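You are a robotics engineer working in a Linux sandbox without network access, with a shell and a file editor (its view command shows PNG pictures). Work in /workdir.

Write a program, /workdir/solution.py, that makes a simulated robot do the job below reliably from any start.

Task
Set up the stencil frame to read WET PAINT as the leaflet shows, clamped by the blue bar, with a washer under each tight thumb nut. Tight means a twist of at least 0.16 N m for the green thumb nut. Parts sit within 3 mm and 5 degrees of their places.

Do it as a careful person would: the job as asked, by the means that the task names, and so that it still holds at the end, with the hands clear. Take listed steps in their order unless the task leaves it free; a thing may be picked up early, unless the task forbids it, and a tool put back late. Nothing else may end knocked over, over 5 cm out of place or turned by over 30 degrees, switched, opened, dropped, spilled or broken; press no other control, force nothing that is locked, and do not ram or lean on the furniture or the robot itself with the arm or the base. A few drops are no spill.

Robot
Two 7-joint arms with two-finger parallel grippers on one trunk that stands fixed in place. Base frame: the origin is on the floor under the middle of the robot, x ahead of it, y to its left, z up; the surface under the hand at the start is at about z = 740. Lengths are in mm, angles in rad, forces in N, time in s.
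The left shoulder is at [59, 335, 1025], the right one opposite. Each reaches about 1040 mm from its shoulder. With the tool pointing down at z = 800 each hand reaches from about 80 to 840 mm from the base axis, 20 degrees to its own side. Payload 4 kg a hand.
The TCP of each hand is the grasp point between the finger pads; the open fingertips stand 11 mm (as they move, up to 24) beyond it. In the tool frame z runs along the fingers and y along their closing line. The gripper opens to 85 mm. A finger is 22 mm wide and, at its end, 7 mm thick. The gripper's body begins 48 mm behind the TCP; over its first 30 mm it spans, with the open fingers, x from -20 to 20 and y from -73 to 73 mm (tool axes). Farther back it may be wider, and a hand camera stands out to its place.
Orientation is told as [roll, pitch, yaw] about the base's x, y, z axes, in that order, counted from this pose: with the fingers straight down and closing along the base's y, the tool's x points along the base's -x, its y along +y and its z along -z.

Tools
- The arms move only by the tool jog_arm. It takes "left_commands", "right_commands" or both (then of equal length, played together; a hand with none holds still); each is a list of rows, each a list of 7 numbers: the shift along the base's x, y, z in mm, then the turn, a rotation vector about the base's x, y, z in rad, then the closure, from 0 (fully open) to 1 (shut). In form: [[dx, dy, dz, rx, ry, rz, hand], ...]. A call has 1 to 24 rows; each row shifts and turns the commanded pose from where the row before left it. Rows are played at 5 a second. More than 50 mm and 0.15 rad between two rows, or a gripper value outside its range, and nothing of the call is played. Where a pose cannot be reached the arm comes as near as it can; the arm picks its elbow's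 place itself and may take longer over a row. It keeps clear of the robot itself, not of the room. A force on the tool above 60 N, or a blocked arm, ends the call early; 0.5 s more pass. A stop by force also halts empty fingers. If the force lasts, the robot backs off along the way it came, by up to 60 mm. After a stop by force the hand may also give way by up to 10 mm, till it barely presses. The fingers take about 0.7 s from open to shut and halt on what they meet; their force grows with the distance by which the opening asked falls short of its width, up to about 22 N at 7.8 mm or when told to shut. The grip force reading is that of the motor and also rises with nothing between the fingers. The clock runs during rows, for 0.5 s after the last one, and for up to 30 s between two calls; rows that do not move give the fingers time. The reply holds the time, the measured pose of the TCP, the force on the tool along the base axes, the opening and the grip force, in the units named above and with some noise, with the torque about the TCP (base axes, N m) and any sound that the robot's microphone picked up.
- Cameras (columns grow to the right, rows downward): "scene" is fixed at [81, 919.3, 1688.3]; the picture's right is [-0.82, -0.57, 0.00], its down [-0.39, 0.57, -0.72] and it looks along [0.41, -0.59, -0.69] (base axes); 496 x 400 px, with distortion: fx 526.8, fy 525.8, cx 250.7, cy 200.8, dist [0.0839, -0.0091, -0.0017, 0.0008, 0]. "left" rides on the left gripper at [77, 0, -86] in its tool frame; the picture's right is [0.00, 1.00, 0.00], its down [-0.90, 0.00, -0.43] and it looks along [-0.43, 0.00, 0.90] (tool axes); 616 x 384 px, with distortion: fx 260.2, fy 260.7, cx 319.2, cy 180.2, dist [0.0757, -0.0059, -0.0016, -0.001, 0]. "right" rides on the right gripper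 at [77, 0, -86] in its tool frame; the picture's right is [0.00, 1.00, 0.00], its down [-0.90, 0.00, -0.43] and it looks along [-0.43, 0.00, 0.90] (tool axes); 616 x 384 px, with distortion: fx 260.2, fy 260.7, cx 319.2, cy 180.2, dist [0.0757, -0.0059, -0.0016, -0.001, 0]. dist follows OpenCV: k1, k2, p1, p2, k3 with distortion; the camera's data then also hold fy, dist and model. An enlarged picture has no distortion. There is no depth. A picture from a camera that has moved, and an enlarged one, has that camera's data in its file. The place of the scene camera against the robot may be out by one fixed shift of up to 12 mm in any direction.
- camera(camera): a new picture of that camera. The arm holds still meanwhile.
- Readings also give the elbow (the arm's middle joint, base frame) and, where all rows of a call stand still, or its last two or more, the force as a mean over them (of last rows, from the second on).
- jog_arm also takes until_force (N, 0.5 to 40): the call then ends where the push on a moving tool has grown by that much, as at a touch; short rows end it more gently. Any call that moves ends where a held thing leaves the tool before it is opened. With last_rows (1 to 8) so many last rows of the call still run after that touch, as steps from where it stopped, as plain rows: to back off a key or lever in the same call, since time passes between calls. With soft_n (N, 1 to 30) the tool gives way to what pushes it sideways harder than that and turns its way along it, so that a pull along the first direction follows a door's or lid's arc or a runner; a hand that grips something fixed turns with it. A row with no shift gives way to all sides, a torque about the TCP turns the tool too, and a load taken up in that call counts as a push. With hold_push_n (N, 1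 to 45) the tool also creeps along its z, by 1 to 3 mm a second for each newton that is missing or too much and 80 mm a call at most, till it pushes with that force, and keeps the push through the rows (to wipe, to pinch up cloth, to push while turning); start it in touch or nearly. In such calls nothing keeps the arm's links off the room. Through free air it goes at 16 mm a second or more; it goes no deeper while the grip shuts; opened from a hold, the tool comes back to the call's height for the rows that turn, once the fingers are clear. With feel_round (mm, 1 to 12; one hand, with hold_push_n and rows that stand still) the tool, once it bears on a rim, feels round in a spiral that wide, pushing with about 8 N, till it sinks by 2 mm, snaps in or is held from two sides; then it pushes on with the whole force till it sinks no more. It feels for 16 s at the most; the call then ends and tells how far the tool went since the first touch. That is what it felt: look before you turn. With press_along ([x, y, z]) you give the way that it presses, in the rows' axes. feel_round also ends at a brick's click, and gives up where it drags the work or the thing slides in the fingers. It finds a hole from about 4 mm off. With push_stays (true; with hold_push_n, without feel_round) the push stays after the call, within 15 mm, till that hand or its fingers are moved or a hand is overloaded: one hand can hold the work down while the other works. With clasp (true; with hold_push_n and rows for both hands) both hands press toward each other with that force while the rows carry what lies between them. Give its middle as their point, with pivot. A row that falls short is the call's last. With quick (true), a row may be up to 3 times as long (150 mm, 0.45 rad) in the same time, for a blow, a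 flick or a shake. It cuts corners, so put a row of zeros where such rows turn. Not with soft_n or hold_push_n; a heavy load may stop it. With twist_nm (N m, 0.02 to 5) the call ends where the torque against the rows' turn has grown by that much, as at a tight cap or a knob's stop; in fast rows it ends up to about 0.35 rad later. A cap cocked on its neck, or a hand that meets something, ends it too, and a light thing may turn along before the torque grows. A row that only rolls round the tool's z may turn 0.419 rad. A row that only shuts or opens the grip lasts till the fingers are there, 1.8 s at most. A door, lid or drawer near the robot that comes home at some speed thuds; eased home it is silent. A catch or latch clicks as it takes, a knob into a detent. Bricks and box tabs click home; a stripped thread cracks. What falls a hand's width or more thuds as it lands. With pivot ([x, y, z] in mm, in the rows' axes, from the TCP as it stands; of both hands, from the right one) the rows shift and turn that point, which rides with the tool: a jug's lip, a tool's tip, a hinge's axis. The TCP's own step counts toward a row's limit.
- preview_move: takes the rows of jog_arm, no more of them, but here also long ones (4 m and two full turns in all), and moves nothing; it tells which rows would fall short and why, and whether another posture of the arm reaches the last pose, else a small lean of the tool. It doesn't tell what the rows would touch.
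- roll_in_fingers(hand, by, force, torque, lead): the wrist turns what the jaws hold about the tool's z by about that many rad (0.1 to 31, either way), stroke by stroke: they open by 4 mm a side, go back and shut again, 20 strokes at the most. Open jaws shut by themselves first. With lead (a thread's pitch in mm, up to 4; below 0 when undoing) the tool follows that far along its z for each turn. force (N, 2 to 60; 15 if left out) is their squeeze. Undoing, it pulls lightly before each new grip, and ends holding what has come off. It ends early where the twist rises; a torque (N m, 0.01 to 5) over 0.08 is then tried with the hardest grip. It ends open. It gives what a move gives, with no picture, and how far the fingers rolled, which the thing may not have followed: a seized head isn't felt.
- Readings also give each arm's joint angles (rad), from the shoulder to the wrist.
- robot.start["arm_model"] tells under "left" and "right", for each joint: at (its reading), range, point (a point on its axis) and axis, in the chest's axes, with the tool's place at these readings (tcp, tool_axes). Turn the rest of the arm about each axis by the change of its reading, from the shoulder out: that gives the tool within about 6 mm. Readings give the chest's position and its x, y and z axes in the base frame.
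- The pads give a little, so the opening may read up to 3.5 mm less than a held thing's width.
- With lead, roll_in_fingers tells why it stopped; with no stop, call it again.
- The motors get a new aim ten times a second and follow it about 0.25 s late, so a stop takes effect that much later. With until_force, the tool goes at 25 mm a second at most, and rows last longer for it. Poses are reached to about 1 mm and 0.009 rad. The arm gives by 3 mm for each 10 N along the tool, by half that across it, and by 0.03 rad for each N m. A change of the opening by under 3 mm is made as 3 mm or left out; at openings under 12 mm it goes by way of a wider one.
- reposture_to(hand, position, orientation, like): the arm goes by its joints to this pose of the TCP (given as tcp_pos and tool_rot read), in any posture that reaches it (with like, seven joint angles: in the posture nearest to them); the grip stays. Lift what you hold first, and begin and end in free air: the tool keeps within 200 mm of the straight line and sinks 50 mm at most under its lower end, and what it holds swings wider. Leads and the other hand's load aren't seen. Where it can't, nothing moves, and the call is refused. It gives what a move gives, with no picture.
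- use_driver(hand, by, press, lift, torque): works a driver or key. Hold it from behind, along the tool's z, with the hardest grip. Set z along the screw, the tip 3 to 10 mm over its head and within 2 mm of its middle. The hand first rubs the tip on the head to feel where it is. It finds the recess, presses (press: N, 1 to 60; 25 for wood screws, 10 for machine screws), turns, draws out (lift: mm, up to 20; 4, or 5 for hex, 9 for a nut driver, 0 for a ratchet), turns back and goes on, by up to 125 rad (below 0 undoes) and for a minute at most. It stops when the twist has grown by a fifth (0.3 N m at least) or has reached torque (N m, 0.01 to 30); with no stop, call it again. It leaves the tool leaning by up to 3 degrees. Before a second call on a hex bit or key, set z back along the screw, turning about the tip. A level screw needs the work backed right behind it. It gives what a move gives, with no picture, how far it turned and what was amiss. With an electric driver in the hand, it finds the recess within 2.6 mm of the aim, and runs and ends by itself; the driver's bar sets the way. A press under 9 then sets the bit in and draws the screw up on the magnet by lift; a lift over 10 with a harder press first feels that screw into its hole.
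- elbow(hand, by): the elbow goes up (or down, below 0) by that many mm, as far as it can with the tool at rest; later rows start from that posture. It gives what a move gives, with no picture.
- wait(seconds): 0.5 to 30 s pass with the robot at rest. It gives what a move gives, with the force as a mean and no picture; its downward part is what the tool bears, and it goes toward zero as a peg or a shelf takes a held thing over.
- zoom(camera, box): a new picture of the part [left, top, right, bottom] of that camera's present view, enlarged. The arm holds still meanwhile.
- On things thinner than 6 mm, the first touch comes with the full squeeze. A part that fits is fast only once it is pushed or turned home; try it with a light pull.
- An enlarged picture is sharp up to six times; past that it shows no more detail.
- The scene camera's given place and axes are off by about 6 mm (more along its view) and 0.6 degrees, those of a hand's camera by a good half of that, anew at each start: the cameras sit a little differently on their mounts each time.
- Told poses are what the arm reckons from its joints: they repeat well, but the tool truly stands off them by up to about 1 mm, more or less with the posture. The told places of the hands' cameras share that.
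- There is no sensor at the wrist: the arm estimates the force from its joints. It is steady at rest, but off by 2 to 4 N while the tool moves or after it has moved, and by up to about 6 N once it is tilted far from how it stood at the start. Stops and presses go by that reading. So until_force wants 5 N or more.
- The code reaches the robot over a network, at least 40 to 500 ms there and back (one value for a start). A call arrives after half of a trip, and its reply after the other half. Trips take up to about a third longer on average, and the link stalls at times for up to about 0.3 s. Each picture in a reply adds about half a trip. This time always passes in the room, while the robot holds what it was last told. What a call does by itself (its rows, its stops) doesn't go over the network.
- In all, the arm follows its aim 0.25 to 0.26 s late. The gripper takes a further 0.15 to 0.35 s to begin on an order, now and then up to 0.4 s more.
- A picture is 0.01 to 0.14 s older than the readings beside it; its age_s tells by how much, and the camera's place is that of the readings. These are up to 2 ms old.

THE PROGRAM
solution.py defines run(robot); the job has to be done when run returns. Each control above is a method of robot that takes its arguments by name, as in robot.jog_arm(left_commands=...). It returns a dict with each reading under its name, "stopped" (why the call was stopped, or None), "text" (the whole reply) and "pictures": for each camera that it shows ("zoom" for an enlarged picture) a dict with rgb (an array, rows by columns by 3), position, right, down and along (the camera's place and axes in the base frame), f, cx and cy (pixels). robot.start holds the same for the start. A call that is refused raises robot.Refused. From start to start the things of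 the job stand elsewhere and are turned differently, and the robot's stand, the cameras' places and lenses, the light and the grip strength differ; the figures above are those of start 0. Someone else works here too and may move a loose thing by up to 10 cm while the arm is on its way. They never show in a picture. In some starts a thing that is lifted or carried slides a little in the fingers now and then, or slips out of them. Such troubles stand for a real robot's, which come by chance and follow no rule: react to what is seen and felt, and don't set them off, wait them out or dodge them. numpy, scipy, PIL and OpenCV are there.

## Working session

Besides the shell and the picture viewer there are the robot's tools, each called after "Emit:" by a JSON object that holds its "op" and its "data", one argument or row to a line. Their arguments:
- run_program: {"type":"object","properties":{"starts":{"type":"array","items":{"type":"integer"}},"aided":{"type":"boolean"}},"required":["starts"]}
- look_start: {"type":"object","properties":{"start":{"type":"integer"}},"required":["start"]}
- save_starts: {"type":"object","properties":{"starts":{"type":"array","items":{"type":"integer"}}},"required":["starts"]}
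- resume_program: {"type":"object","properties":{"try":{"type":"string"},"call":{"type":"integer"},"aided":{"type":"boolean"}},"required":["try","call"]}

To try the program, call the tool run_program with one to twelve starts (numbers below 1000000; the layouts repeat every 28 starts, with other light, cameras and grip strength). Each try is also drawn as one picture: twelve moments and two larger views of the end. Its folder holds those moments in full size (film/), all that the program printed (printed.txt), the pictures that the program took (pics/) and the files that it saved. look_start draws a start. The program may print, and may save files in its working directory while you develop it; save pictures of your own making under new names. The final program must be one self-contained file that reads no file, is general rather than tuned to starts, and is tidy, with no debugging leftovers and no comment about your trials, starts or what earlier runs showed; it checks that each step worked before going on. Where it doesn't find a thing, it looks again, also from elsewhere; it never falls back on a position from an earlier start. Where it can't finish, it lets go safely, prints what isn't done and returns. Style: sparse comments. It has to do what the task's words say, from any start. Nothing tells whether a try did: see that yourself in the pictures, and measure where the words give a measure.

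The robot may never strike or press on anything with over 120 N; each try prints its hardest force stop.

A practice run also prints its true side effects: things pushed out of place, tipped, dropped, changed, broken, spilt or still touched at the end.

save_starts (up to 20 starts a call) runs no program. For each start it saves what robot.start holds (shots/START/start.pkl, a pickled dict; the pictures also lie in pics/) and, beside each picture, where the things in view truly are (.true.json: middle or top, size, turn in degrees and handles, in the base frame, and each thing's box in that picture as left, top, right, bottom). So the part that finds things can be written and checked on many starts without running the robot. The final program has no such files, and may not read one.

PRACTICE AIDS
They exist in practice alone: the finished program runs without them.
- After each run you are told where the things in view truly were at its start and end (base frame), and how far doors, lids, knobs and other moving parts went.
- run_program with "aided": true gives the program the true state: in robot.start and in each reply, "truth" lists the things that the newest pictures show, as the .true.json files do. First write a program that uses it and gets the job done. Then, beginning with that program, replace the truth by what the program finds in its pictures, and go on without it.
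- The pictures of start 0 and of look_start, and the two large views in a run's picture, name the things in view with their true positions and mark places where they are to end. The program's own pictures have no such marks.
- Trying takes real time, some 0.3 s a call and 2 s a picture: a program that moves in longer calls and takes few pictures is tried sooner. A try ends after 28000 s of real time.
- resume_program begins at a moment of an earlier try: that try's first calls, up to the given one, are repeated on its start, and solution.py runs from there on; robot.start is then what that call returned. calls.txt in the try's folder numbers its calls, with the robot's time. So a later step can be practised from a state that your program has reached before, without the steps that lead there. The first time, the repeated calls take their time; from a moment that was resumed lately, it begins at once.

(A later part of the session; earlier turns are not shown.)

View /workdir/runs/039_start9/film.png

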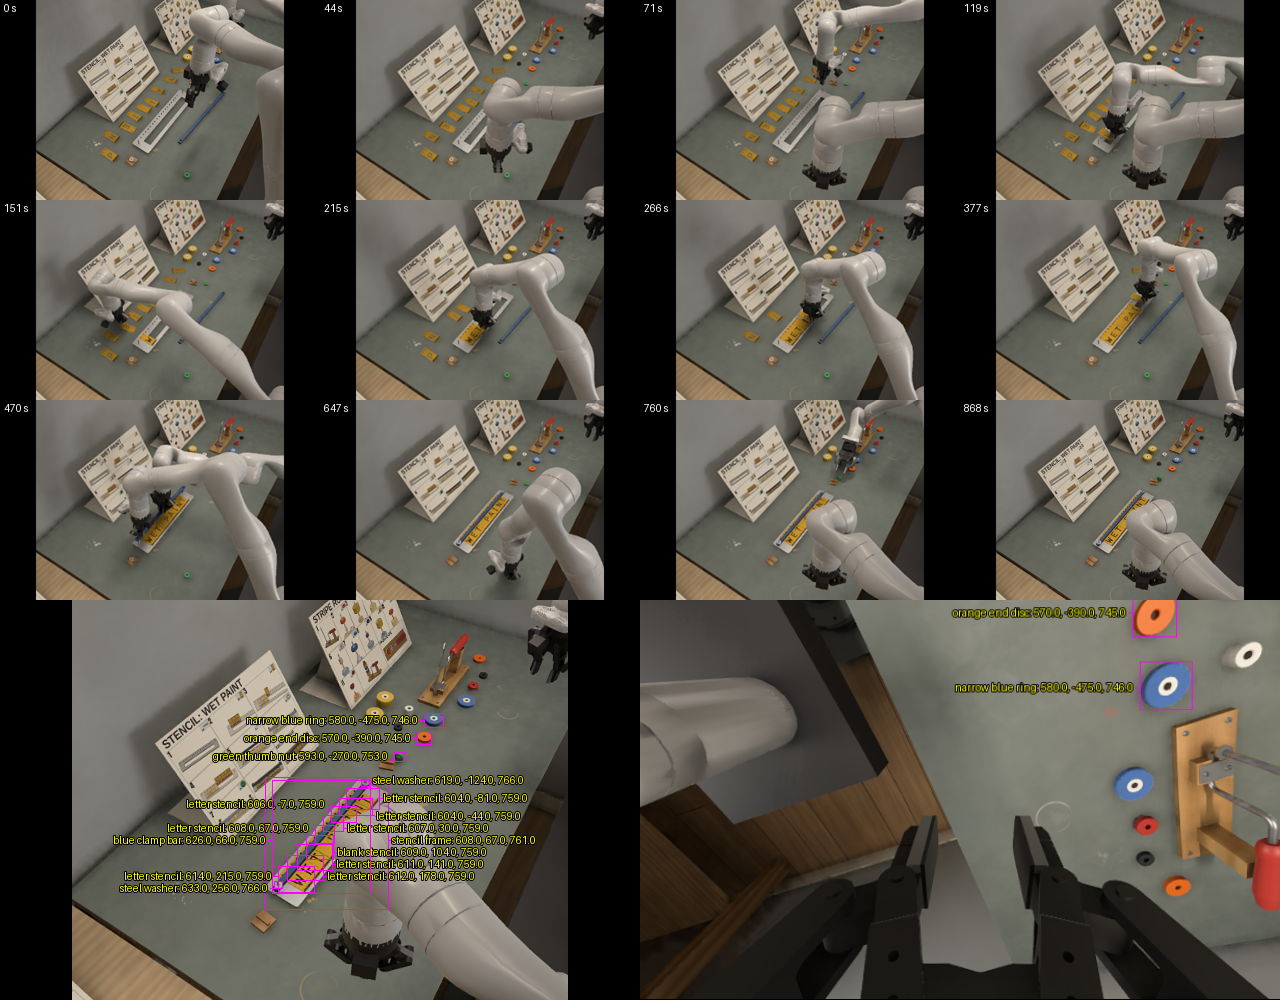

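```bash
cd /workdir && ls && wc -l src/* && cat src/a_core.py src/b_shapes.py src/d_hand.py
```

```text
__pycache__
base.py
cal.pkl
cal0.npy
dat.py
ed.py
lay.py
mk.sh
mkt.py
mo.py
montage.py
off.py
pics
runs
shots
sol_029.py
sol_034.py
solution.py
src
src_bak1
src_bak2
src_bak3
src_bak4
start0
t1.py
t2.py
t3.py
t4.py
t5.py
t6.py
t7.py
t8.py
tb.py
z_test.py
  103 src/a_core.py
  155 src/b_shapes.py
  279 src/c_view.py
  137 src/d_hand.py
  314 src/e_bench.py
  580 src/f_job.py
   42 src/y_debug.py
 1610 total
"""Set up the stencil frame to read WET PAINT, clamp it, and tighten both thumb nuts."""
from collections import namedtuple
from contextlib import suppress
from functools import lru_cache
from itertools import product

import cv2
import numpy as np
from scipy.ndimage import grey_opening, maximum_filter
from scipy.spatial.transform import Rotation

PI = np.pi
UP = np.array([0.0, 0.0, 1.0])
inv = np.linalg.inv
norm = np.linalg.norm


class Trouble(Exception):
    """A step did not work; the caller looks again and retries."""


class FrameLost(Trouble):
    """The frame doesn't show where it is expected."""


# ---------------------------------------------------------------- poses

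def pose(place=(0, 0, 0), yaw=0.0, lean=(0, 0, 0)):
    T = np.eye(4)
    T[:3, :3] = (Rotation.from_rotvec(np.array(lean, float)) * Rotation.from_euler("z", yaw)).as_matrix()
    T[:3, 3] = place
    return T


DOWN = np.diag([-1.0, 1.0, -1.0, 1.0])
CAMERA = pose((77, 0, -86), PI / 2, (0, -np.radians(25.5), 0))


def tool(place, yaw=0.0, lean=(0, 0, 0)):
    return pose(place, yaw, lean) @ DOWN


def apply(T, points):
    return np.asarray(points, float) @ T[:3, :3].T + T[:3, 3]


def shifted(T, by):
    return pose(by) @ T


def raised(T, by):
    return shifted(T, (0, 0, by))


def twist(x):
    return pose(x[:3], 0.0, x[3:6])


def untwist(T):
    return np.r_[T[:3, 3], Rotation.from_matrix(T[:3, :3]).as_rotvec()]


def tilt_of(T):
    return np.arccos(np.clip(T[2, 2], -1, 1))


def lean_of(tool_pose):
    return tilt_of(tool_pose @ DOWN)


def yaw_and_lean(T):
    axis = np.cross(UP, T[:3, 2])
    lean = axis / max(norm(axis), 1e-9) * tilt_of(T)
    level = Rotation.from_rotvec(-lean).as_matrix() @ T[:3, :3]
    return np.arctan2(level[1, 0], level[0, 0]), lean


def yaw_of(T):
    return yaw_and_lean(T)[0]


def bearing(vector):
    return np.arctan2(vector[1], vector[0])


def apart(A, B):
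    return norm(A[:2, 3] - B[:2, 3])


def grid(*axes):
    return np.stack(np.meshgrid(*axes, indexing="ij"), -1).reshape(-1, len(axes)).astype(float)


def unit(vectors):
    return vectors / np.maximum(norm(vectors, axis=-1, keepdims=True), 1e-9)


def box_gap(points, T, box):
    """How far each point lies outside the box; below zero inside it."""
    local = apply(inv(T), points)
    out = np.maximum(np.array(box[0]) - local, local - np.array(box[1]))
    return norm(np.maximum(out, 0), axis=-1) + np.minimum(out.max(-1), 0)


# ---------------------------------------------------------------- shapes of the parts

BENCH = 740.0
FRAME_TOP, PIN_TOP, STUD_TOP = 11.0, 19.0, 43.0
PITCH, PIN_V, STUD_U, STUD_V, LIP_V = 37.0, 31.0, 190.0, 18.0, -37.0
TEXT = "WET PAINT"
STROKES = {
    "W": [[(-10.3, 4), (-5.2, -22), (0, -1.5), (5.2, -22), (10.3, 4)]],
    "E": [[(-7.4, 4), (-7.4, -22)], [(-1.5, 4), (7.6, 4)], [(-1.5, -9), (4.6, -9)], [(-1.5, -22), (7.6, -22)]],
    "T": [[(-9, 4), (9, 4)], [(0, 4), (0, -22)]],
    "P": [[(-6.5, 4), (-6.5, -22)], [(0, 4.2), (5, 3.2), (8.5, -1), (8.5, -5), (5, -9.5), (0, -10.6)]],
    "A": [[(-9.5, -22), (0, 4)], [(4, -4), (9.8, -22)], [(0, -14.2), (7, -14.2)]],
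    "I": [[(-4.6, 4), (4.6, 4)], [(0, 4), (0, -22)], [(-4.6, -22), (4.6, -22)]],
    "N": [[(-7.7, -22), (-7.7, 4), (7.9, -22), (7.9, 4)]],
    " ": [],
}

# An edge row holds a point and the normals of the two faces that meet there.
Edges = namedtuple("Edges", "rows colour sign behind lie", defaults=(1, (), np.eye(4)))
Shape = namedtuple("Shape", "name edges boxes level round", defaults=(False,))


def line(corners, pitch, gap=1.5):
    """Points and outward normals along a line that has the material on its left."""
    rows = []
    for a, b in zip(np.array(corners[:-1], float), np.array(corners[1:], float)):
        length, way = norm(b - a), unit(b - a)
        steps = np.linspace(gap, length - gap, max(2, round(length / pitch)))
        rows += [[*(a + s * way), way[1], -way[0]] for s in steps]
    return np.array(rows)


def oblong(u0, v0, u1, v1, pitch, gap=1.5):
    return line([(u0, v0), (u1, v0), (u1, v1), (u0, v1), (u0, v0)], pitch, gap)


def circle(u, v, radius, count):
    """A negative radius makes a hole."""
    angles = (np.arange(count) + 0.5) * 2 * PI / count
    normals = np.c_[np.cos(angles), np.sin(angles)]
    return np.c_[(u, v) + radius * normals, normals]


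def brim(rim, z, facing=1):
    one = np.ones((len(rim), 1))
    return np.hstack([rim[:, :2], z * one, facing * one * UP, rim[:, 2:], 0 * one])


def walls(rim, low, high):
    return np.vstack([brim(rim, low, -1), brim(rim, high)])


def face(rim, z, facing=1):
    """The outline of a face, all of which counts when the face shows."""
    rows = brim(rim, z, facing)
    rows[:, 6:] = 0.01 * rows[:, 6:] - facing * UP
    return rows


def post(u, v, radius, heights):
    rim = circle(u, v, radius, 16)
    before, after = (np.c_[unit(rim[:, 2:] + np.roll(rim[:, 2:], k, 0)), np.zeros(16)] for k in (1, -1))
    return np.vstack([np.c_[rim[:, :2], np.full(16, z), before, after] for z in heights])


def frame_shape(free_slots=range(9), with_pins=True):
    window = oblong(-166, -28, 166, 10, 6, 3) * (1, 1, -1, -1)
    window = window[np.isin(np.round(window[:, 0] / PITCH) + 4, free_slots)]
    ends = np.vstack([line([(206, -46), (206, 46)], 3, 9), line([(-206, 46), (-206, -46)], 3, 9)])
    edges = [Edges(face(np.vstack([oblong(-206, -46, 206, 46, 6, 9), ends, window]), FRAME_TOP), "light")]
    pins = [(PITCH * (slot - 4) + side, PIN_V, 2.5) for slot in free_slots for side in (-10, 10)]
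    if pins and with_pins:
        rows = [np.vstack([brim(circle(*pin, 16), FRAME_TOP, -1), post(*pin, FRAME_TOP + np.r_[1:4])]) for pin in pins]
        edges.append(Edges(np.vstack(rows), "light", -1))
    studs = [((u - 3, STUD_V - 3, 0), (u + 3, STUD_V + 3, STUD_TOP)) for u in (-STUD_U, STUD_U)]
    row_of_pins = ((-161, PIN_V - 2.5, 0), (161, PIN_V + 2.5, PIN_TOP))
    return Shape("frame", edges, [((-206, -46, 0), (206, 46, FRAME_TOP)), row_of_pins, *studs], FRAME_TOP)


FRAME = frame_shape()
PLATE, LIP = ((-18, -36, 0), (18, 38, 2)), ((-18, -38, 0), (18, -36, 16))
STENCIL = Shape("stencil", [
    Edges(face(np.vstack([line([(18, -36), (18, 38), (-18, 38), (-18, -36)], 2.5),
                          circle(-10, PIN_V, -3, 10), circle(10, PIN_V, -3, 10)]), 1.9), "lit yellow", 1, [LIP]),
    Edges(np.vstack([walls(line([(-18, -38), (18, -38)], 2.5), 0, 16), brim(line([(18, -36), (-18, -36)], 2.5), 16),
                     [[18 * u, LIP_V + v, z, u, 0, 0, 0, v, 0] for u, v, z in product((-1, 1), (-1, 1), (5, 9, 13))]]),
          "yellow", 1, [PLATE]),
], [PLATE, LIP], 2.0)

BAR = Shape("bar", [
    Edges(walls(np.vstack([line([(-202, -7.5), (202, -7.5)], 4), line([(202, -7.5), (202, 7.5)], 1.2),
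                           line([(202, 7.5), (-202, 7.5)], 4), line([(-202, 7.5), (-202, -7.5)], 1.2)]), 0, 12),
          "blue"),
    Edges(face(np.vstack([circle(u, 0, -4.2, 16) for u in (-STUD_U, STUD_U)]), 12), "light"),
], [((-202, -7.5, 0), (202, 7.5, 12))], 6.0)

WASHER = Shape("washer", [
    Edges(walls(np.vstack([circle(0, 0, 10, 48), circle(0, 0, -3.4, 20)]), 0.3, 1.8), "any"),
], [((-10, -10, 0), (10, 10, 2))], 2.0, True)

RIDGE, UNDER_WASHER = ((-4, -17, 0), (4, 17, 16)), ((-10, -10, 16), (10, 10, 18))
REST = Shape("rest", [
    Edges(walls(oblong(-20, -20, 20, 20, 2.5, 2), 0, 6), "wood", 1, [RIDGE, UNDER_WASHER]),
    Edges(face(oblong(-4, -17, 4, 17, 1.5), 16), "any", 1, [UNDER_WASHER]),
], [((-20, -20, 0), (20, 20, 6)), RIDGE], 6.0)

DISC, COLLAR = ((-13, -13, 6.4), (13, 13, 16)), ((-5, -5, 0), (5, 5, 6.4))
NUT = Shape("nut", [
    Edges(np.vstack([walls(circle(0, 0, 12.8, 40), 6.4, 15.4), post(0, 0, 13, (9, 13))]), "green", 1, [COLLAR]),
    Edges(np.vstack([brim(circle(0, 0, 7.4, 32), 0, -1), post(0, 0, 7.4, (2, 4))]), "green", 1, [DISC]),
    Edges(np.vstack([face(circle(0, 0, -3.1, 16), 16), face(circle(0, 0, -3.1, 16), 0, -1)]), "light"),
    Edges(face(circle(0, 0, 7.4, 24), 0, -1), "any"),
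], [((-13, -13, 0), (13, 13, 16))], 16.0, True)


def tipped_nut(name, tilt, middle, top):
    lie = pose((0, 0, middle), lean=(0, tilt, 0)) @ pose((0, 0, -11))
    return Shape(name, [edges._replace(lie=lie) for edges in NUT.edges], [((-13, -13, 0), (13, 13, top))], middle, tilt == PI)


NUTS = [NUT, tipped_nut("nut on its side", 0.84, 12.7, 25), tipped_nut("nut on its side", PI / 2, 13, 26),
        tipped_nut("nut on its top", PI, 5, 16)]

PALM = ((-20, -73, -80), (20, 73, -48))


def tip_reach(opening):
    return np.interp(opening, [0, 12, 26, 42, 85], [24.0, 24.4, 23.8, 22.2, 10.7])


def finger_boxes(opening):
    """Pad, finger and links of both sides, in the tool frame."""
    inner, tip = opening / 2, tip_reach(opening)
    sizes = [(11.2, 7.5, 38, 0), (8, 15.5, 60, 10), (13, 34, 80, 40), (15, 46, 100, 56), (20, 64, 125, 72)]
    return [((-x, min(side * inner, side * (inner + y)), tip - back), (x, max(side * inner, side * (inner + y)), tip - front))
            for side in (-1, 1) for x, y, back, front in sizes]


def box_points(box, pitch=25.0):
    return grid(*[np.linspace(a, b, int((b - a) / pitch) + 2) for a, b in zip(*box)])


def finger_points(opening):
    pad, finger, _, _, _, other_pad, other_finger, _, _, _ = finger_boxes(opening)
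    return np.vstack([box_points(box, 7.0) for box in (pad, finger, other_pad, other_finger)])


def hand_points(opening):
    """The outside of fingers, links, camera and wrist, in the tool frame."""
    links = [(x, side * (y + opening / 4), z) for x, side, (y, z) in
             product((-14, 14), (-1, 1), ((12, 24), (20, 10), (32, -18), (46, -42), (62, -62), (62, -100)))]
    wrist = [np.c_[circle(0, 0, 46, 12)[:, :2], np.full(12, z)] for z in range(-100, -360, -35)]
    return np.vstack([links, box_points(((50, -24, -120), (100, 24, -82))), *wrist])


# ---------------------------------------------------------------- arms

class Hand:
    def __init__(self, robot, name):
        self.robot, self.name = robot, name
        self.side = 1 if name == "left" else -1
        self.mount, self.tint, self.calibrated = np.eye(4), np.ones(3), False
        self.frame = self.view = None  # the stencil frame's pose as this hand reckons it, and its last picture
        self.part = self.grip = self.held_width = None
        self.opening, self.bias = 0.0, np.zeros(3)  # bias: the tool's place by the camera's data, less its told place
        self.read(robot.start)
        joints = np.array(robot.start["arm_model"][name]["point"])
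        self.shoulder = joints[1] + robot.start["chest position"]
        self.span = norm(joints[3] - joints[1]) + norm(joints[5] - joints[3])
        self.wrist = norm(joints[5] - robot.start["arm_model"][name]["tcp"])

    def read(self, reply):
        self.T = np.eye(4)
        self.T[:3, :3] = Rotation.from_euler("xyz", reply[self.name + "_tool_rot"]).as_matrix()
        self.T[:3, 3] = reply[self.name + "_tcp_pos"] + self.bias
        self.T = self.T @ DOWN
        self.width = reply[self.name + "_gripper_width"]
        self.force = norm(reply[self.name + "_contact_force"])
        self.roll = PI - reply[self.name + "_joint angles"][6]
        return reply["stopped"]

    def angles(self, T):
        """Yaw, on the branch that the wrist can take; lean; and how far the wrist is rolled from its stop."""
        yaw, lean = yaw_and_lean(T @ DOWN)
        heading = bearing(apply(T, (0, 0, -self.wrist)) - self.shoulder)
        roll = self.side * (yaw - heading) % (2 * PI)
        if T is self.T:
            roll += 2 * PI * np.round((self.roll - roll) / (2 * PI))
        return heading + self.side * roll, lean, roll

    def reaches(self, T, spare=14.0):
        stretch = norm(apply(T, (0, 0, -self.wrist)) - self.shoulder)
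        return 280 < stretch < self.span - spare and 0.3 < self.angles(T)[2] < 2 * PI - 0.45

    def upright(self, place, roll, lean=(0, 0, 0)):
        return tool(place, bearing(np.array(place) - self.shoulder) + self.side * roll, lean)

    def path(self, start, goal, step=40.0, turn=0.14):
        (yaw0, lean0, _), (yaw1, lean1, _) = self.angles(start), self.angles(goal)
        shift = goal[:3, 3] - start[:3, 3]
        count = int(max(norm(shift) / step, np.hypot(yaw1 - yaw0, norm(lean0) + norm(lean1)) / turn
                        if abs(yaw1 - yaw0) > turn else np.hypot(yaw1 - yaw0, norm(lean1 - lean0)) / turn)) + 1
        way = []
        for s in np.linspace(0, 1, count + 1):
            yaw, first, last = yaw0 + s * (yaw1 - yaw0), lean0, lean1
            if self.part:  # the lean turns along, which keeps the part level
                first, last = apply(pose(yaw=yaw - yaw0), lean0), apply(pose(yaw=yaw - yaw1), lean1)
            way.append(tool(start[:3, 3] + s * shift, yaw, first + s * (last - first)))
        return way

    def load(self):
        """Points on the outside of the held part, in the tool frame."""
        boxes = self.part.shape.boxes if self.part else []
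        return np.vstack([np.zeros((0, 3))] + [apply(self.grip, box_points(box)) for box in boxes])

    def slipped(self):
        return self.width < 0.5 * self.held_width

    def jog(self, steps, **options):
        """Play steps of six numbers; True if they ended at a touch that was asked for."""
        rows = [[*map(float, step), float(1 - self.opening / 85)] for step in steps]
        for first in range(0, len(rows), 24):
            stop = self.read(self.robot.jog_arm(**{self.name + "_commands": rows[first:first + 24]}, **options))
            log_jog(self, stop)
            if self.part:
                self.part.T = self.T @ self.grip
                if self.slipped():
                    raise Trouble("the %s has left the fingers" % self.part.name)
            if stop and "as much as was asked" in stop:
                return True
            if stop and "left the tool" not in stop:
                raise Trouble(stop)
            if stop:
                break
        return False

    def move(self, goal, step=40.0, turn=0.14, **options):
        for _ in range(3):
            way = self.path(self.T, goal, step, turn)
            steps = [np.r_[b[:3, 3] - a[:3, 3], untwist(b @ inv(a))[3:]] for a, b in zip(way, way[1:])]
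            if self.jog(steps + [np.zeros(6)], **options):
                return True
            miss = untwist(inv(goal) @ self.T)
            if norm(miss[:3]) < 4 and norm(miss[3:]) < 0.03:
                return False
            if self.force > 14:
                self.rise(15)
                raise Trouble("the %s hand has met something" % self.name)
        raise Trouble("the %s arm can't reach the pose" % self.name)

    def settle(self, goal, points=((0, 0, 0),), within=0.4, tries=8):
        """Work against the joints' dead band till the given tool points stand where the goal has them."""
        for _ in range(tries):
            miss = apply(goal, points) - apply(self.T, points)
            if norm(miss[:, :2], axis=1).max() < within and abs(miss[:, 2]).max() < 3 * within:
                return
            turn = untwist(goal @ inv(self.T))[3:]
            lever = apply(self.T, points).mean(0) - self.T[:3, 3]
            gain = 0.55 if abs(miss).max() < 2.5 else 0.85
            self.jog([gain * np.r_[miss.mean(0) - np.cross(turn, lever), turn]])
            if self.force > 14:
                raise Trouble("the %s hand has met something" % self.name)
            within *= 1.07

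    def rise(self, by):
        self.jog([np.r_[0, 0, by / 3, 0, 0, 0]] * 3)

    def open(self, width):
        self.part, self.opening = None, width
        self.jog([np.zeros(6)])

    def let_go(self):
        """Lower what is held till it touches something, and open."""
        self.part = None
        self.jog([np.r_[0, 0, -12.0, 0, 0, 0]] * 24, until_force=7)
        self.open(45.0)

    def look(self):
        self.view = View(self.robot.camera(camera=self.name)["pictures"][self.name], self)
        self.bias = self.bias + 0.6 * (self.view.tool - self.T)[:3, 3]
        self.T = self.view.tool
        return self.view

    def zoom(self, middle, radius):
        """Enlarge the part of the last view round this point."""
        pixels, size = self.view.project(middle + radius * grid([-1, 1], [-1, 1], [0])), self.view.size
        half = size / 2 * np.clip((np.ptp(pixels, axis=0) / size).max(), 1 / 6, 1)
        centre = np.clip(self.view.project(middle), half, size - half)
        box = [int(round(v)) for v in np.r_[centre - half, centre + half]]
        return View(self.robot.zoom(camera=self.name, box=box)["pictures"]["zoom"], self)
```

```bash
cd /workdir && cat src/e_bench.py
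```

```text
# ---------------------------------------------------------------- knowing the bench

CRUISE = BENCH + STUD_TOP + 9
ALL_YAWS = np.radians(np.arange(0, 360, 5.0))
NEEDED = [*TEXT, "bar", "washer", "washer", "nut", "nut"]


class Part:
    def __init__(self, shape, T, key=None, rest=None):
        self.shape, self.T, self.rest = shape, T, rest
        self.family = shape.name.split()[0]
        self.key = self.family if key is None else key
        self.name = name_of(self.key)
        self.kind = "bare washer" if shape is WASHER and rest is None else shape.name
        self.tipped = self.key == "nut" and shape is not NUT
        self.seat = None  # its pose in the frame, once it is there

    def solids(self):
        own = [(self.T, box) for box in self.shape.boxes]
        return own if self.rest is None or self.seat is not None else own + [(self.rest, box) for box in REST.boxes]

    def fallen(self):
        """Whether it lies on top of something else."""
        return self.rest is None and (self.T[2, 3] > BENCH + 3 or tilt_of(self.T) > 0.06)


def name_of(key):
    return key if len(key) > 1 else "%s stencil" % (key.strip() or "blank")


def freedom(shape, fallen):
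    """The spread of a fit for a loose part."""
    if shape is BAR:
        return [8, 4, 6, 0.05, 0.04, 0.03] if fallen else [8, 3, 0.4, 0.004, 0.002, 0.03]
    return [*([4, 4, 6, 0.12, 0.12] if fallen else [3, 3, 0.4, 0.004, 0.004]), 0.001 if shape.round else 0.08]


def fit_lying(starts, view, frame, solids, reaches):
    """The best fit among shapes that lie flat on the bench or, failing that, have fallen onto something."""
    def trial(shape, T, height):
        sight = view.T[:3, 3] - T[:3, 3]
        found = fit(shape, [view], shifted(T, sight * height / sight[2]), freedom(shape, height),
                    (7, 5, *reaches) if height else reaches, solids)
        in_frame = box_gap(apply(found.T, box_points(shape.boxes[0])), frame, ((-203, -43, -20), (203, 43, 6))).min() < 0
        return found._replace(quality=0.0) if in_frame or found.T[2, 3] < BENCH - 3 else found

    flat = max((trial(*start, 0) for start in starts), key=lambda found: found.quality)
    if flat.quality >= 0.8 or flat.shape is REST:
        return flat
    fallen = max((trial(*start, height) for start, height in product(starts, (6, 14, 26))),
                 key=lambda found: found.quality - tilt_of(found.T) / 2)
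    return fallen if fallen.quality > max(flat.quality + 0.1, 0.7) else flat


class Bench:
    """Where the frame, the parts and the leaflets are, and how the hands get about among them."""

    def __init__(self, robot):
        self.robot = robot
        self.hands = [Hand(robot, "left"), Hand(robot, "right")]
        self.parts, self.lost, self.charts, self.leaflets = [], [], [], None

    def other(self, hand):
        return self.hands[hand is self.hands[0]]

    def solids(self, but=None):
        return [solid for part in self.parts if part is not but for solid in part.solids()]

    def seated_solids(self, *shapes):
        return [solid for shape in shapes or (STENCIL, BAR, WASHER, NUT) for part in self.seated(shape) for solid in part.solids()]

    def obstacles(self, but=None):
        return self.solids(but) + [(self.hands[0].frame, box) for box in FRAME.boxes]

    def loose(self, key):
        return [part for part in self.parts if part.key == key and part.seat is None]

    def seated(self, shape):
        return [part for part in self.parts if part.shape is shape and part.seat is not None]

    def lose(self, part):
        """Strike a part off till it has been seen again."""
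        part.seat = None
        self.parts.remove(part)
        self.lost.append(part)

    # -------- getting about

    def headroom(self, hand, T):
        """The gap between the leaflets and the hand with its load."""
        points = np.vstack([hand_points(hand.opening), hand.load()])
        return self.leaflets.gap(apply(T, points)) if self.leaflets else np.inf

    def park(self, hand):
        home = hand.upright((330, 430 * hand.side, 1040), PI / 2)
        if apart(hand.T, home) > 20:
            self.fly(hand, home)

    def travel(self, hand, goal):
        self.park(self.other(hand))
        self.fly(hand, goal)

    def fly(self, hand, goal):
        """Go above everything on the bench, backing off from the leaflets where the straight way is tight."""
        if min(lean_of(hand.T), lean_of(goal)) > 0.7 and abs(hand.angles(goal)[2] - hand.angles(hand.T)[2]) > 1.2:
            self.fly(hand, tool(hand.T[:3, 3] + 70 * UP, yaw_of(hand.T @ DOWN)))
        points = np.vstack([finger_points(max(hand.opening, hand.width)), hand.load()])
        long_load = bool(hand.part and hand.part.shape is BAR)
        lifts = [max(0, CRUISE + 12 * long_load - apply(T, points)[:, 2].min()) for T in (hand.T, goal)]
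        if lifts[0] > 2:
            hand.move(raised(hand.T, lifts[0]), step=20)
        stops = [raised(goal, lifts[1])]
        gaps = [self.headroom(hand, T) for T in hand.path(hand.T, stops[0])]
        if min(gaps) < min(20, gaps[0] - 1, gaps[-1] - 1):
            limit = self.leaflets.front.min() - 115
            stops = [shifted(T, (min(0, limit - T[0, 3]), 0, 0)) for T in (hand.T, stops[0])] + stops
        for stop in stops + [goal]:
            if norm(untwist(inv(stop) @ hand.T) * [1, 1, 1, 100, 100, 100]) > 3:
                hand.move(stop, *((25, 0.08) if long_load else ()))

    def vantage(self, place, aim, hands=None, spin=None, across=(0, 0, 0), room=20):
        """A hand, and a pose for it that has the place at the given point of its tool frame.
        Given across, the line of sight is to be oblique, and square to that direction."""
        options, body = [], hand_points(0)
        leans = [(0, 0), *product((0.2, 0.4, 0.6), (0, -0.8, 0.8))]
        for hand, roll, (lean, veer) in product(hands or self.hands, np.arange(0.5, 5.8, 0.2), leans):
            axis = apply(pose(yaw=bearing(place - hand.shoulder) + veer), (0, -1, 0))
            T = hand.upright(place, roll, lean * axis) @ pose(-np.array(aim))
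            headroom = self.leaflets.gap(apply(T, body))
            if headroom > room and hand.reaches(T, 25) and hand.reaches(raised(T, 50), 20):
                cost = 4 * lean + abs(veer) + apart(T, hand.T) / 150 + abs(roll - (hand.roll if spin is None else spin))
                sight = (T @ CAMERA)[:3, 3] - place
                cost += max(0, 30 - headroom) / 5 + abs(sight @ across) / 3 + max(0, 52 - abs(np.cross(sight, across)[2])) / 4
                options.append((cost, hand, T))
        if not options:
            raise Trouble("no pose reaches that place")
        return min(options, key=lambda option: option[0])[1:]

    # -------- the frame

    def frame_edges(self, with_pins=True):
        filled = [round(part.seat[0, 3] / PITCH) + 4 for part in self.seated(STENCIL)]
        return frame_shape([slot for slot in range(len(TEXT)) if slot not in filled], with_pins)

    def frame_moved(self, hand, T):
        """Take up a new measure of the frame for both hands and for all that sits in it."""
        shift = T @ inv(hand.frame)
        for each in self.hands:
            each.frame = pose((*apply(shift, each.frame[:3, 3])[:2], BENCH), yaw_of(shift @ each.frame))
        for part in self.parts:
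            if part.seat is not None:
                part.T = T @ part.seat

    def see_frame(self, hand, views, load=(), lengthwise=True):
        """The frame's pose in close views of it; without lengthwise, its place along its length is kept."""
        shape, solids, best = self.frame_edges(), self.seated_solids() + list(load), None
        below = pose(apply(inv(hand.frame), hand.T[:3, 3]) * (1, 0, 0))
        for shift in (0, -4, 4) if lengthwise else (0,):
            found = fit(shape, views, hand.frame @ pose((shift, 0, 0)), [3 if lengthwise else 0.01, 3, 0.6, 0.005, 0.005, 0.015],
                        (5, 3, 2, 1.2, 1), solids, below)
            if best is None or found.quality > best.quality + 0.03:
                best = found
        note("frame", hand, views, [(shape, best)], solids, inv(hand.frame) @ best.T)
        if best.quality < 0.6:
            raise FrameLost("the frame isn't where it was")
        self.frame_moved(hand, best.T)
        return best.T

    def find_frame(self, hand):
        """Search for the frame from one high place after another."""
        shape = self.frame_edges(with_pins=False)
        known = next((each.frame for each in (hand, self.other(hand)) if each.frame is not None), None)
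        places = [(440, 100 * hand.side), (560, 100 * hand.side), (440, 330 * hand.side), (440, -80 * hand.side), (330, 0)]
        yaws = np.radians(np.arange(0, 360, 2.0))
        if known is not None:
            places.insert(0, (min(known[0, 3] - 70, 540), hand.side * max(hand.side * known[1, 3], -110)))
            yaws = yaw_of(known) + np.radians(np.arange(-60, 60, 2.0))
        hand.opening = 0.0
        for x, y in places:
            self.travel(hand, hand.upright((x, y, 1010), 0.5))
            view = hand.look()
            if not hand.calibrated:
                colour = np.median(view.picture["rgb"][:200, 100:520].reshape(-1, 3), axis=0)
                hand.tint = view.tint = colour / colour.mean()
            for _, T in search(shape, view, (x + 80, y, BENCH), 330, 4.0, yaws)[:2]:
                found = fit(shape, [view], T, [8, 8, 0.5 if hand.calibrated else 6, 0.005, 0.005, 0.03], (10, 7, 4, 2.5, 2))
                note("find frame", hand, [view], [(shape, found)], (), found.T)
                if found.quality > 0.75 and found.seen > 0.3:
                    return found.T
        raise Trouble("the stencil frame is nowhere to be seen")

    def calibrate(self, hand):
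        """Find how the camera sits on the hand, from views of the frame with the wrist rolled."""
        frame = self.find_frame(hand)
        spots = apply(frame, [(u, 0, 0) for u in (-150, 150)])
        spot = spots[norm(spots - hand.shoulder, axis=1).argmin()]
        views = [hand.view]
        for roll in (0.6, 2.2, 3.8, 5.4):
            self.travel(hand, hand.upright((*spot[:2], 890), roll))
            views.append(hand.look())
        frame[2, 3] = BENCH
        found = fit(FRAME, views, frame, [8, 8, 0.3, 0.005, 0.005, 0.03, 5, 5, 5, 0.01, 0.01, 0.01],
                    (14, 10, 7, 4, 2.5, 1.5, 1, 1))
        note("calibrate", hand, views, [(FRAME, found)], (), found.mount)
        if found.quality < 0.75:
            raise Trouble("the %s camera can't be checked against the frame" % hand.name)
        hand.mount, hand.calibrated = found.mount, True
        hand.frame = pose((*found.T[:2, 3], BENCH), yaw_of(found.T))

    # -------- the parts

    def examine(self, hand, shape, place, radius, solids, yaws=ALL_YAWS):
        """The part of this shape near the place in the hand's last view, or None. A nut may lie in any way,
        a rest stands for the washer on it, and a stencil whose letter can't be read comes with a question mark."""
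        def best_of(shape, view, place, radius, step, yaws):
            options = search(shape, view, place, radius, step, [0.0] if shape.round else yaws, solids)
            return [(shape, T) for score, T in options[:1] if score > 0.25]

        view, starts = hand.view, best_of(shape, hand.view, place, radius, 1.5, yaws)
        if not starts:
            return None
        place, yaw = starts[0][1][:3, 3], yaw_of(starts[0][1])
        if shape is not STENCIL or norm(view.T[:3, 3] - place) > 240:
            view = hand.zoom(place + 8 * UP, 55 if shape is STENCIL else 35)
        if shape is REST:
            starts = best_of(REST, view, place, 5, 0.8, yaw + grid([0, PI / 2], ALL_YAWS[:5] / 2 - 0.09).sum(1)) or starts
        elif shape is NUT:
            starts = [start for each in NUTS for start in best_of(each, view, place, 14, 1.0, ALL_YAWS[::3])] or starts
        found = fit_lying(starts, view, hand.frame, solids, (4, 2.5, 1.5, 1))
        note("examine", hand, [view], [(found.shape, found)], solids, found.T)
        if found.quality < (0.75 if shape is WASHER else 0.6) or found.seen < 0.45:
            return None
        if shape is STENCIL:
            return Part(shape, found.T, read_letter(view, found.T, solids) or "?")
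        on_top = search(WASHER, view, found.T[:3, 3] + 16 * UP, 9, 0.5, [yaw_of(found.T)]) if shape is REST else []
        for _, T in on_top[:1]:
            washer = fit(WASHER, [view], T, [2, 2, 0.4, 0.004, 0.004, 0.001], (1.5, 1, 0.7))
            if washer.quality > 0.75:
                return Part(WASHER, washer.T, rest=found.T)
        return Part(found.shape, found.T)

    def examine_bar(self, hand, place, radius):
        view = hand.view
        for _, T in search(BAR, view, place, radius, 4.0, np.radians(np.arange(0, 180, 1.5)))[:1]:
            for _, T in search(BAR, view, T[:3, 3], 30, 2.0, yaw_of(T) + np.radians(np.arange(-2, 2.1, 0.5)))[:1]:
                found = fit_lying([(BAR, T)], view, hand.frame, (), (8, 5, 3, 2))
                note("bar", None, [view], [(BAR, found)], (), found.T)
                ends = apply(found.T, [(u, 0, 12) for u in (-178, -214, 178, 214)])
                shown = view.shows(ends).reshape(2, 2).all(1)
                blue = view.sample("blue", view.project(ends)[None]).reshape(2, 2)[shown]
                if found.quality > 0.76 and found.seen > 0.6 and shown.any() and (blue[:, 0] > blue[:, 1] + 0.3).all():
                    return Part(BAR, found.T)
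        return None

    def missing(self):
        keys = [part.key for part in self.parts]
        return [key for key in set(NEEDED) if keys.count(key) < NEEDED.count(key)]

    def record(self, part):
        letters = [key for key in self.missing() if len(key) == 1]
        if part.shape is STENCIL and (part.key == "?" or part.fallen()) and len(letters) == 1:
            part = Part(STENCIL, part.T, letters[0])
        on_stud = any(box_gap(part.T[:3, 3], self.hands[0].frame, stud) < 1 for stud in FRAME.boxes[2:])
        if part.key != "?" and not on_stud:
            self.parts = [known for known in self.parts if known.seat is not None or known.family != part.family
                          or apart(known.T, part.T) > 20] + [part]

    def scan(self, hand, sought=None):
        """Take a wide view and record the parts in it that aren't known yet."""
        chart = Chart(hand.look(), hand.frame)
        for shape, colour, size in ((STENCIL, "yellow", 36), (REST, "wood", 28), (NUT, "green", 24)):
            for place in chart.patches(colour, size, self.solids()):
                if (norm(place - hand.frame[:3, 3]) < 560
                        and not any(box_gap(place + 2 * UP, *solid) < 5 for solid in self.solids())):
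                    part = self.examine(hand, shape, place, 30, self.seated_solids(shape))
                    if part:
                        self.record(part)
        if sought == "washer":
            round_ones = [part.solids()[0] for part in self.parts if part.key in ("washer", "nut")]
            for _, T in search(WASHER, hand.view, np.r_[hand.T[:2, 3], BENCH], 260, 1.5, [0.0], round_ones):
                part = sought in self.missing() and self.examine(hand, WASHER, T[:3, 3], 3, round_ones)
                if part:
                    self.record(part)
        if "bar" in self.missing():
            part = self.examine_bar(hand, np.r_[hand.T[:2, 3], BENCH], 300)
            if part:
                self.record(part)
        return chart

    def survey(self, hand, offset=0.0, sought=None):
        """Scan the hand's side of the bench, and map the leaflets."""
        far, near = (560, -0.3), (380, 0.0)
        for (x, lean), y in ((far, 380), (near, 380), (near, 100), (far, 100)) if hand.side > 0 else ((far, -230), (near, -230)):
            self.travel(hand, hand.upright((x - abs(offset) / 2, y + offset, 1030), 0.4 + abs(offset) / 200, (0, lean, 0)))
            self.charts.append(self.scan(hand, sought))
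            self.leaflets = Leaflets(self.charts)

    def hunt(self, key, last=None):
        """Look for a part, first round the pose in which it last was, then all over the bench."""
        self.parts = [part for part in self.parts if part.shape is not REST]
        for spin in (None, 1.0, 4.2) if last is not None else ():
            height, across = (270, last[:3, 0]) if key == "bar" else (200, np.zeros(3))
            hand, T = self.vantage(np.r_[last[:2, 3], BENCH], (15, 0, height), spin=spin, across=across)
            hand.opening = 0.0
            self.travel(hand, T)
            self.scan(hand, key)
            if key not in self.missing():
                return
        for offset, hand in product((80, -80), self.hands):
            self.survey(hand, offset, key)
            if key not in self.missing():
                return
        raise Trouble("the %s is nowhere to be seen" % name_of(key))
```

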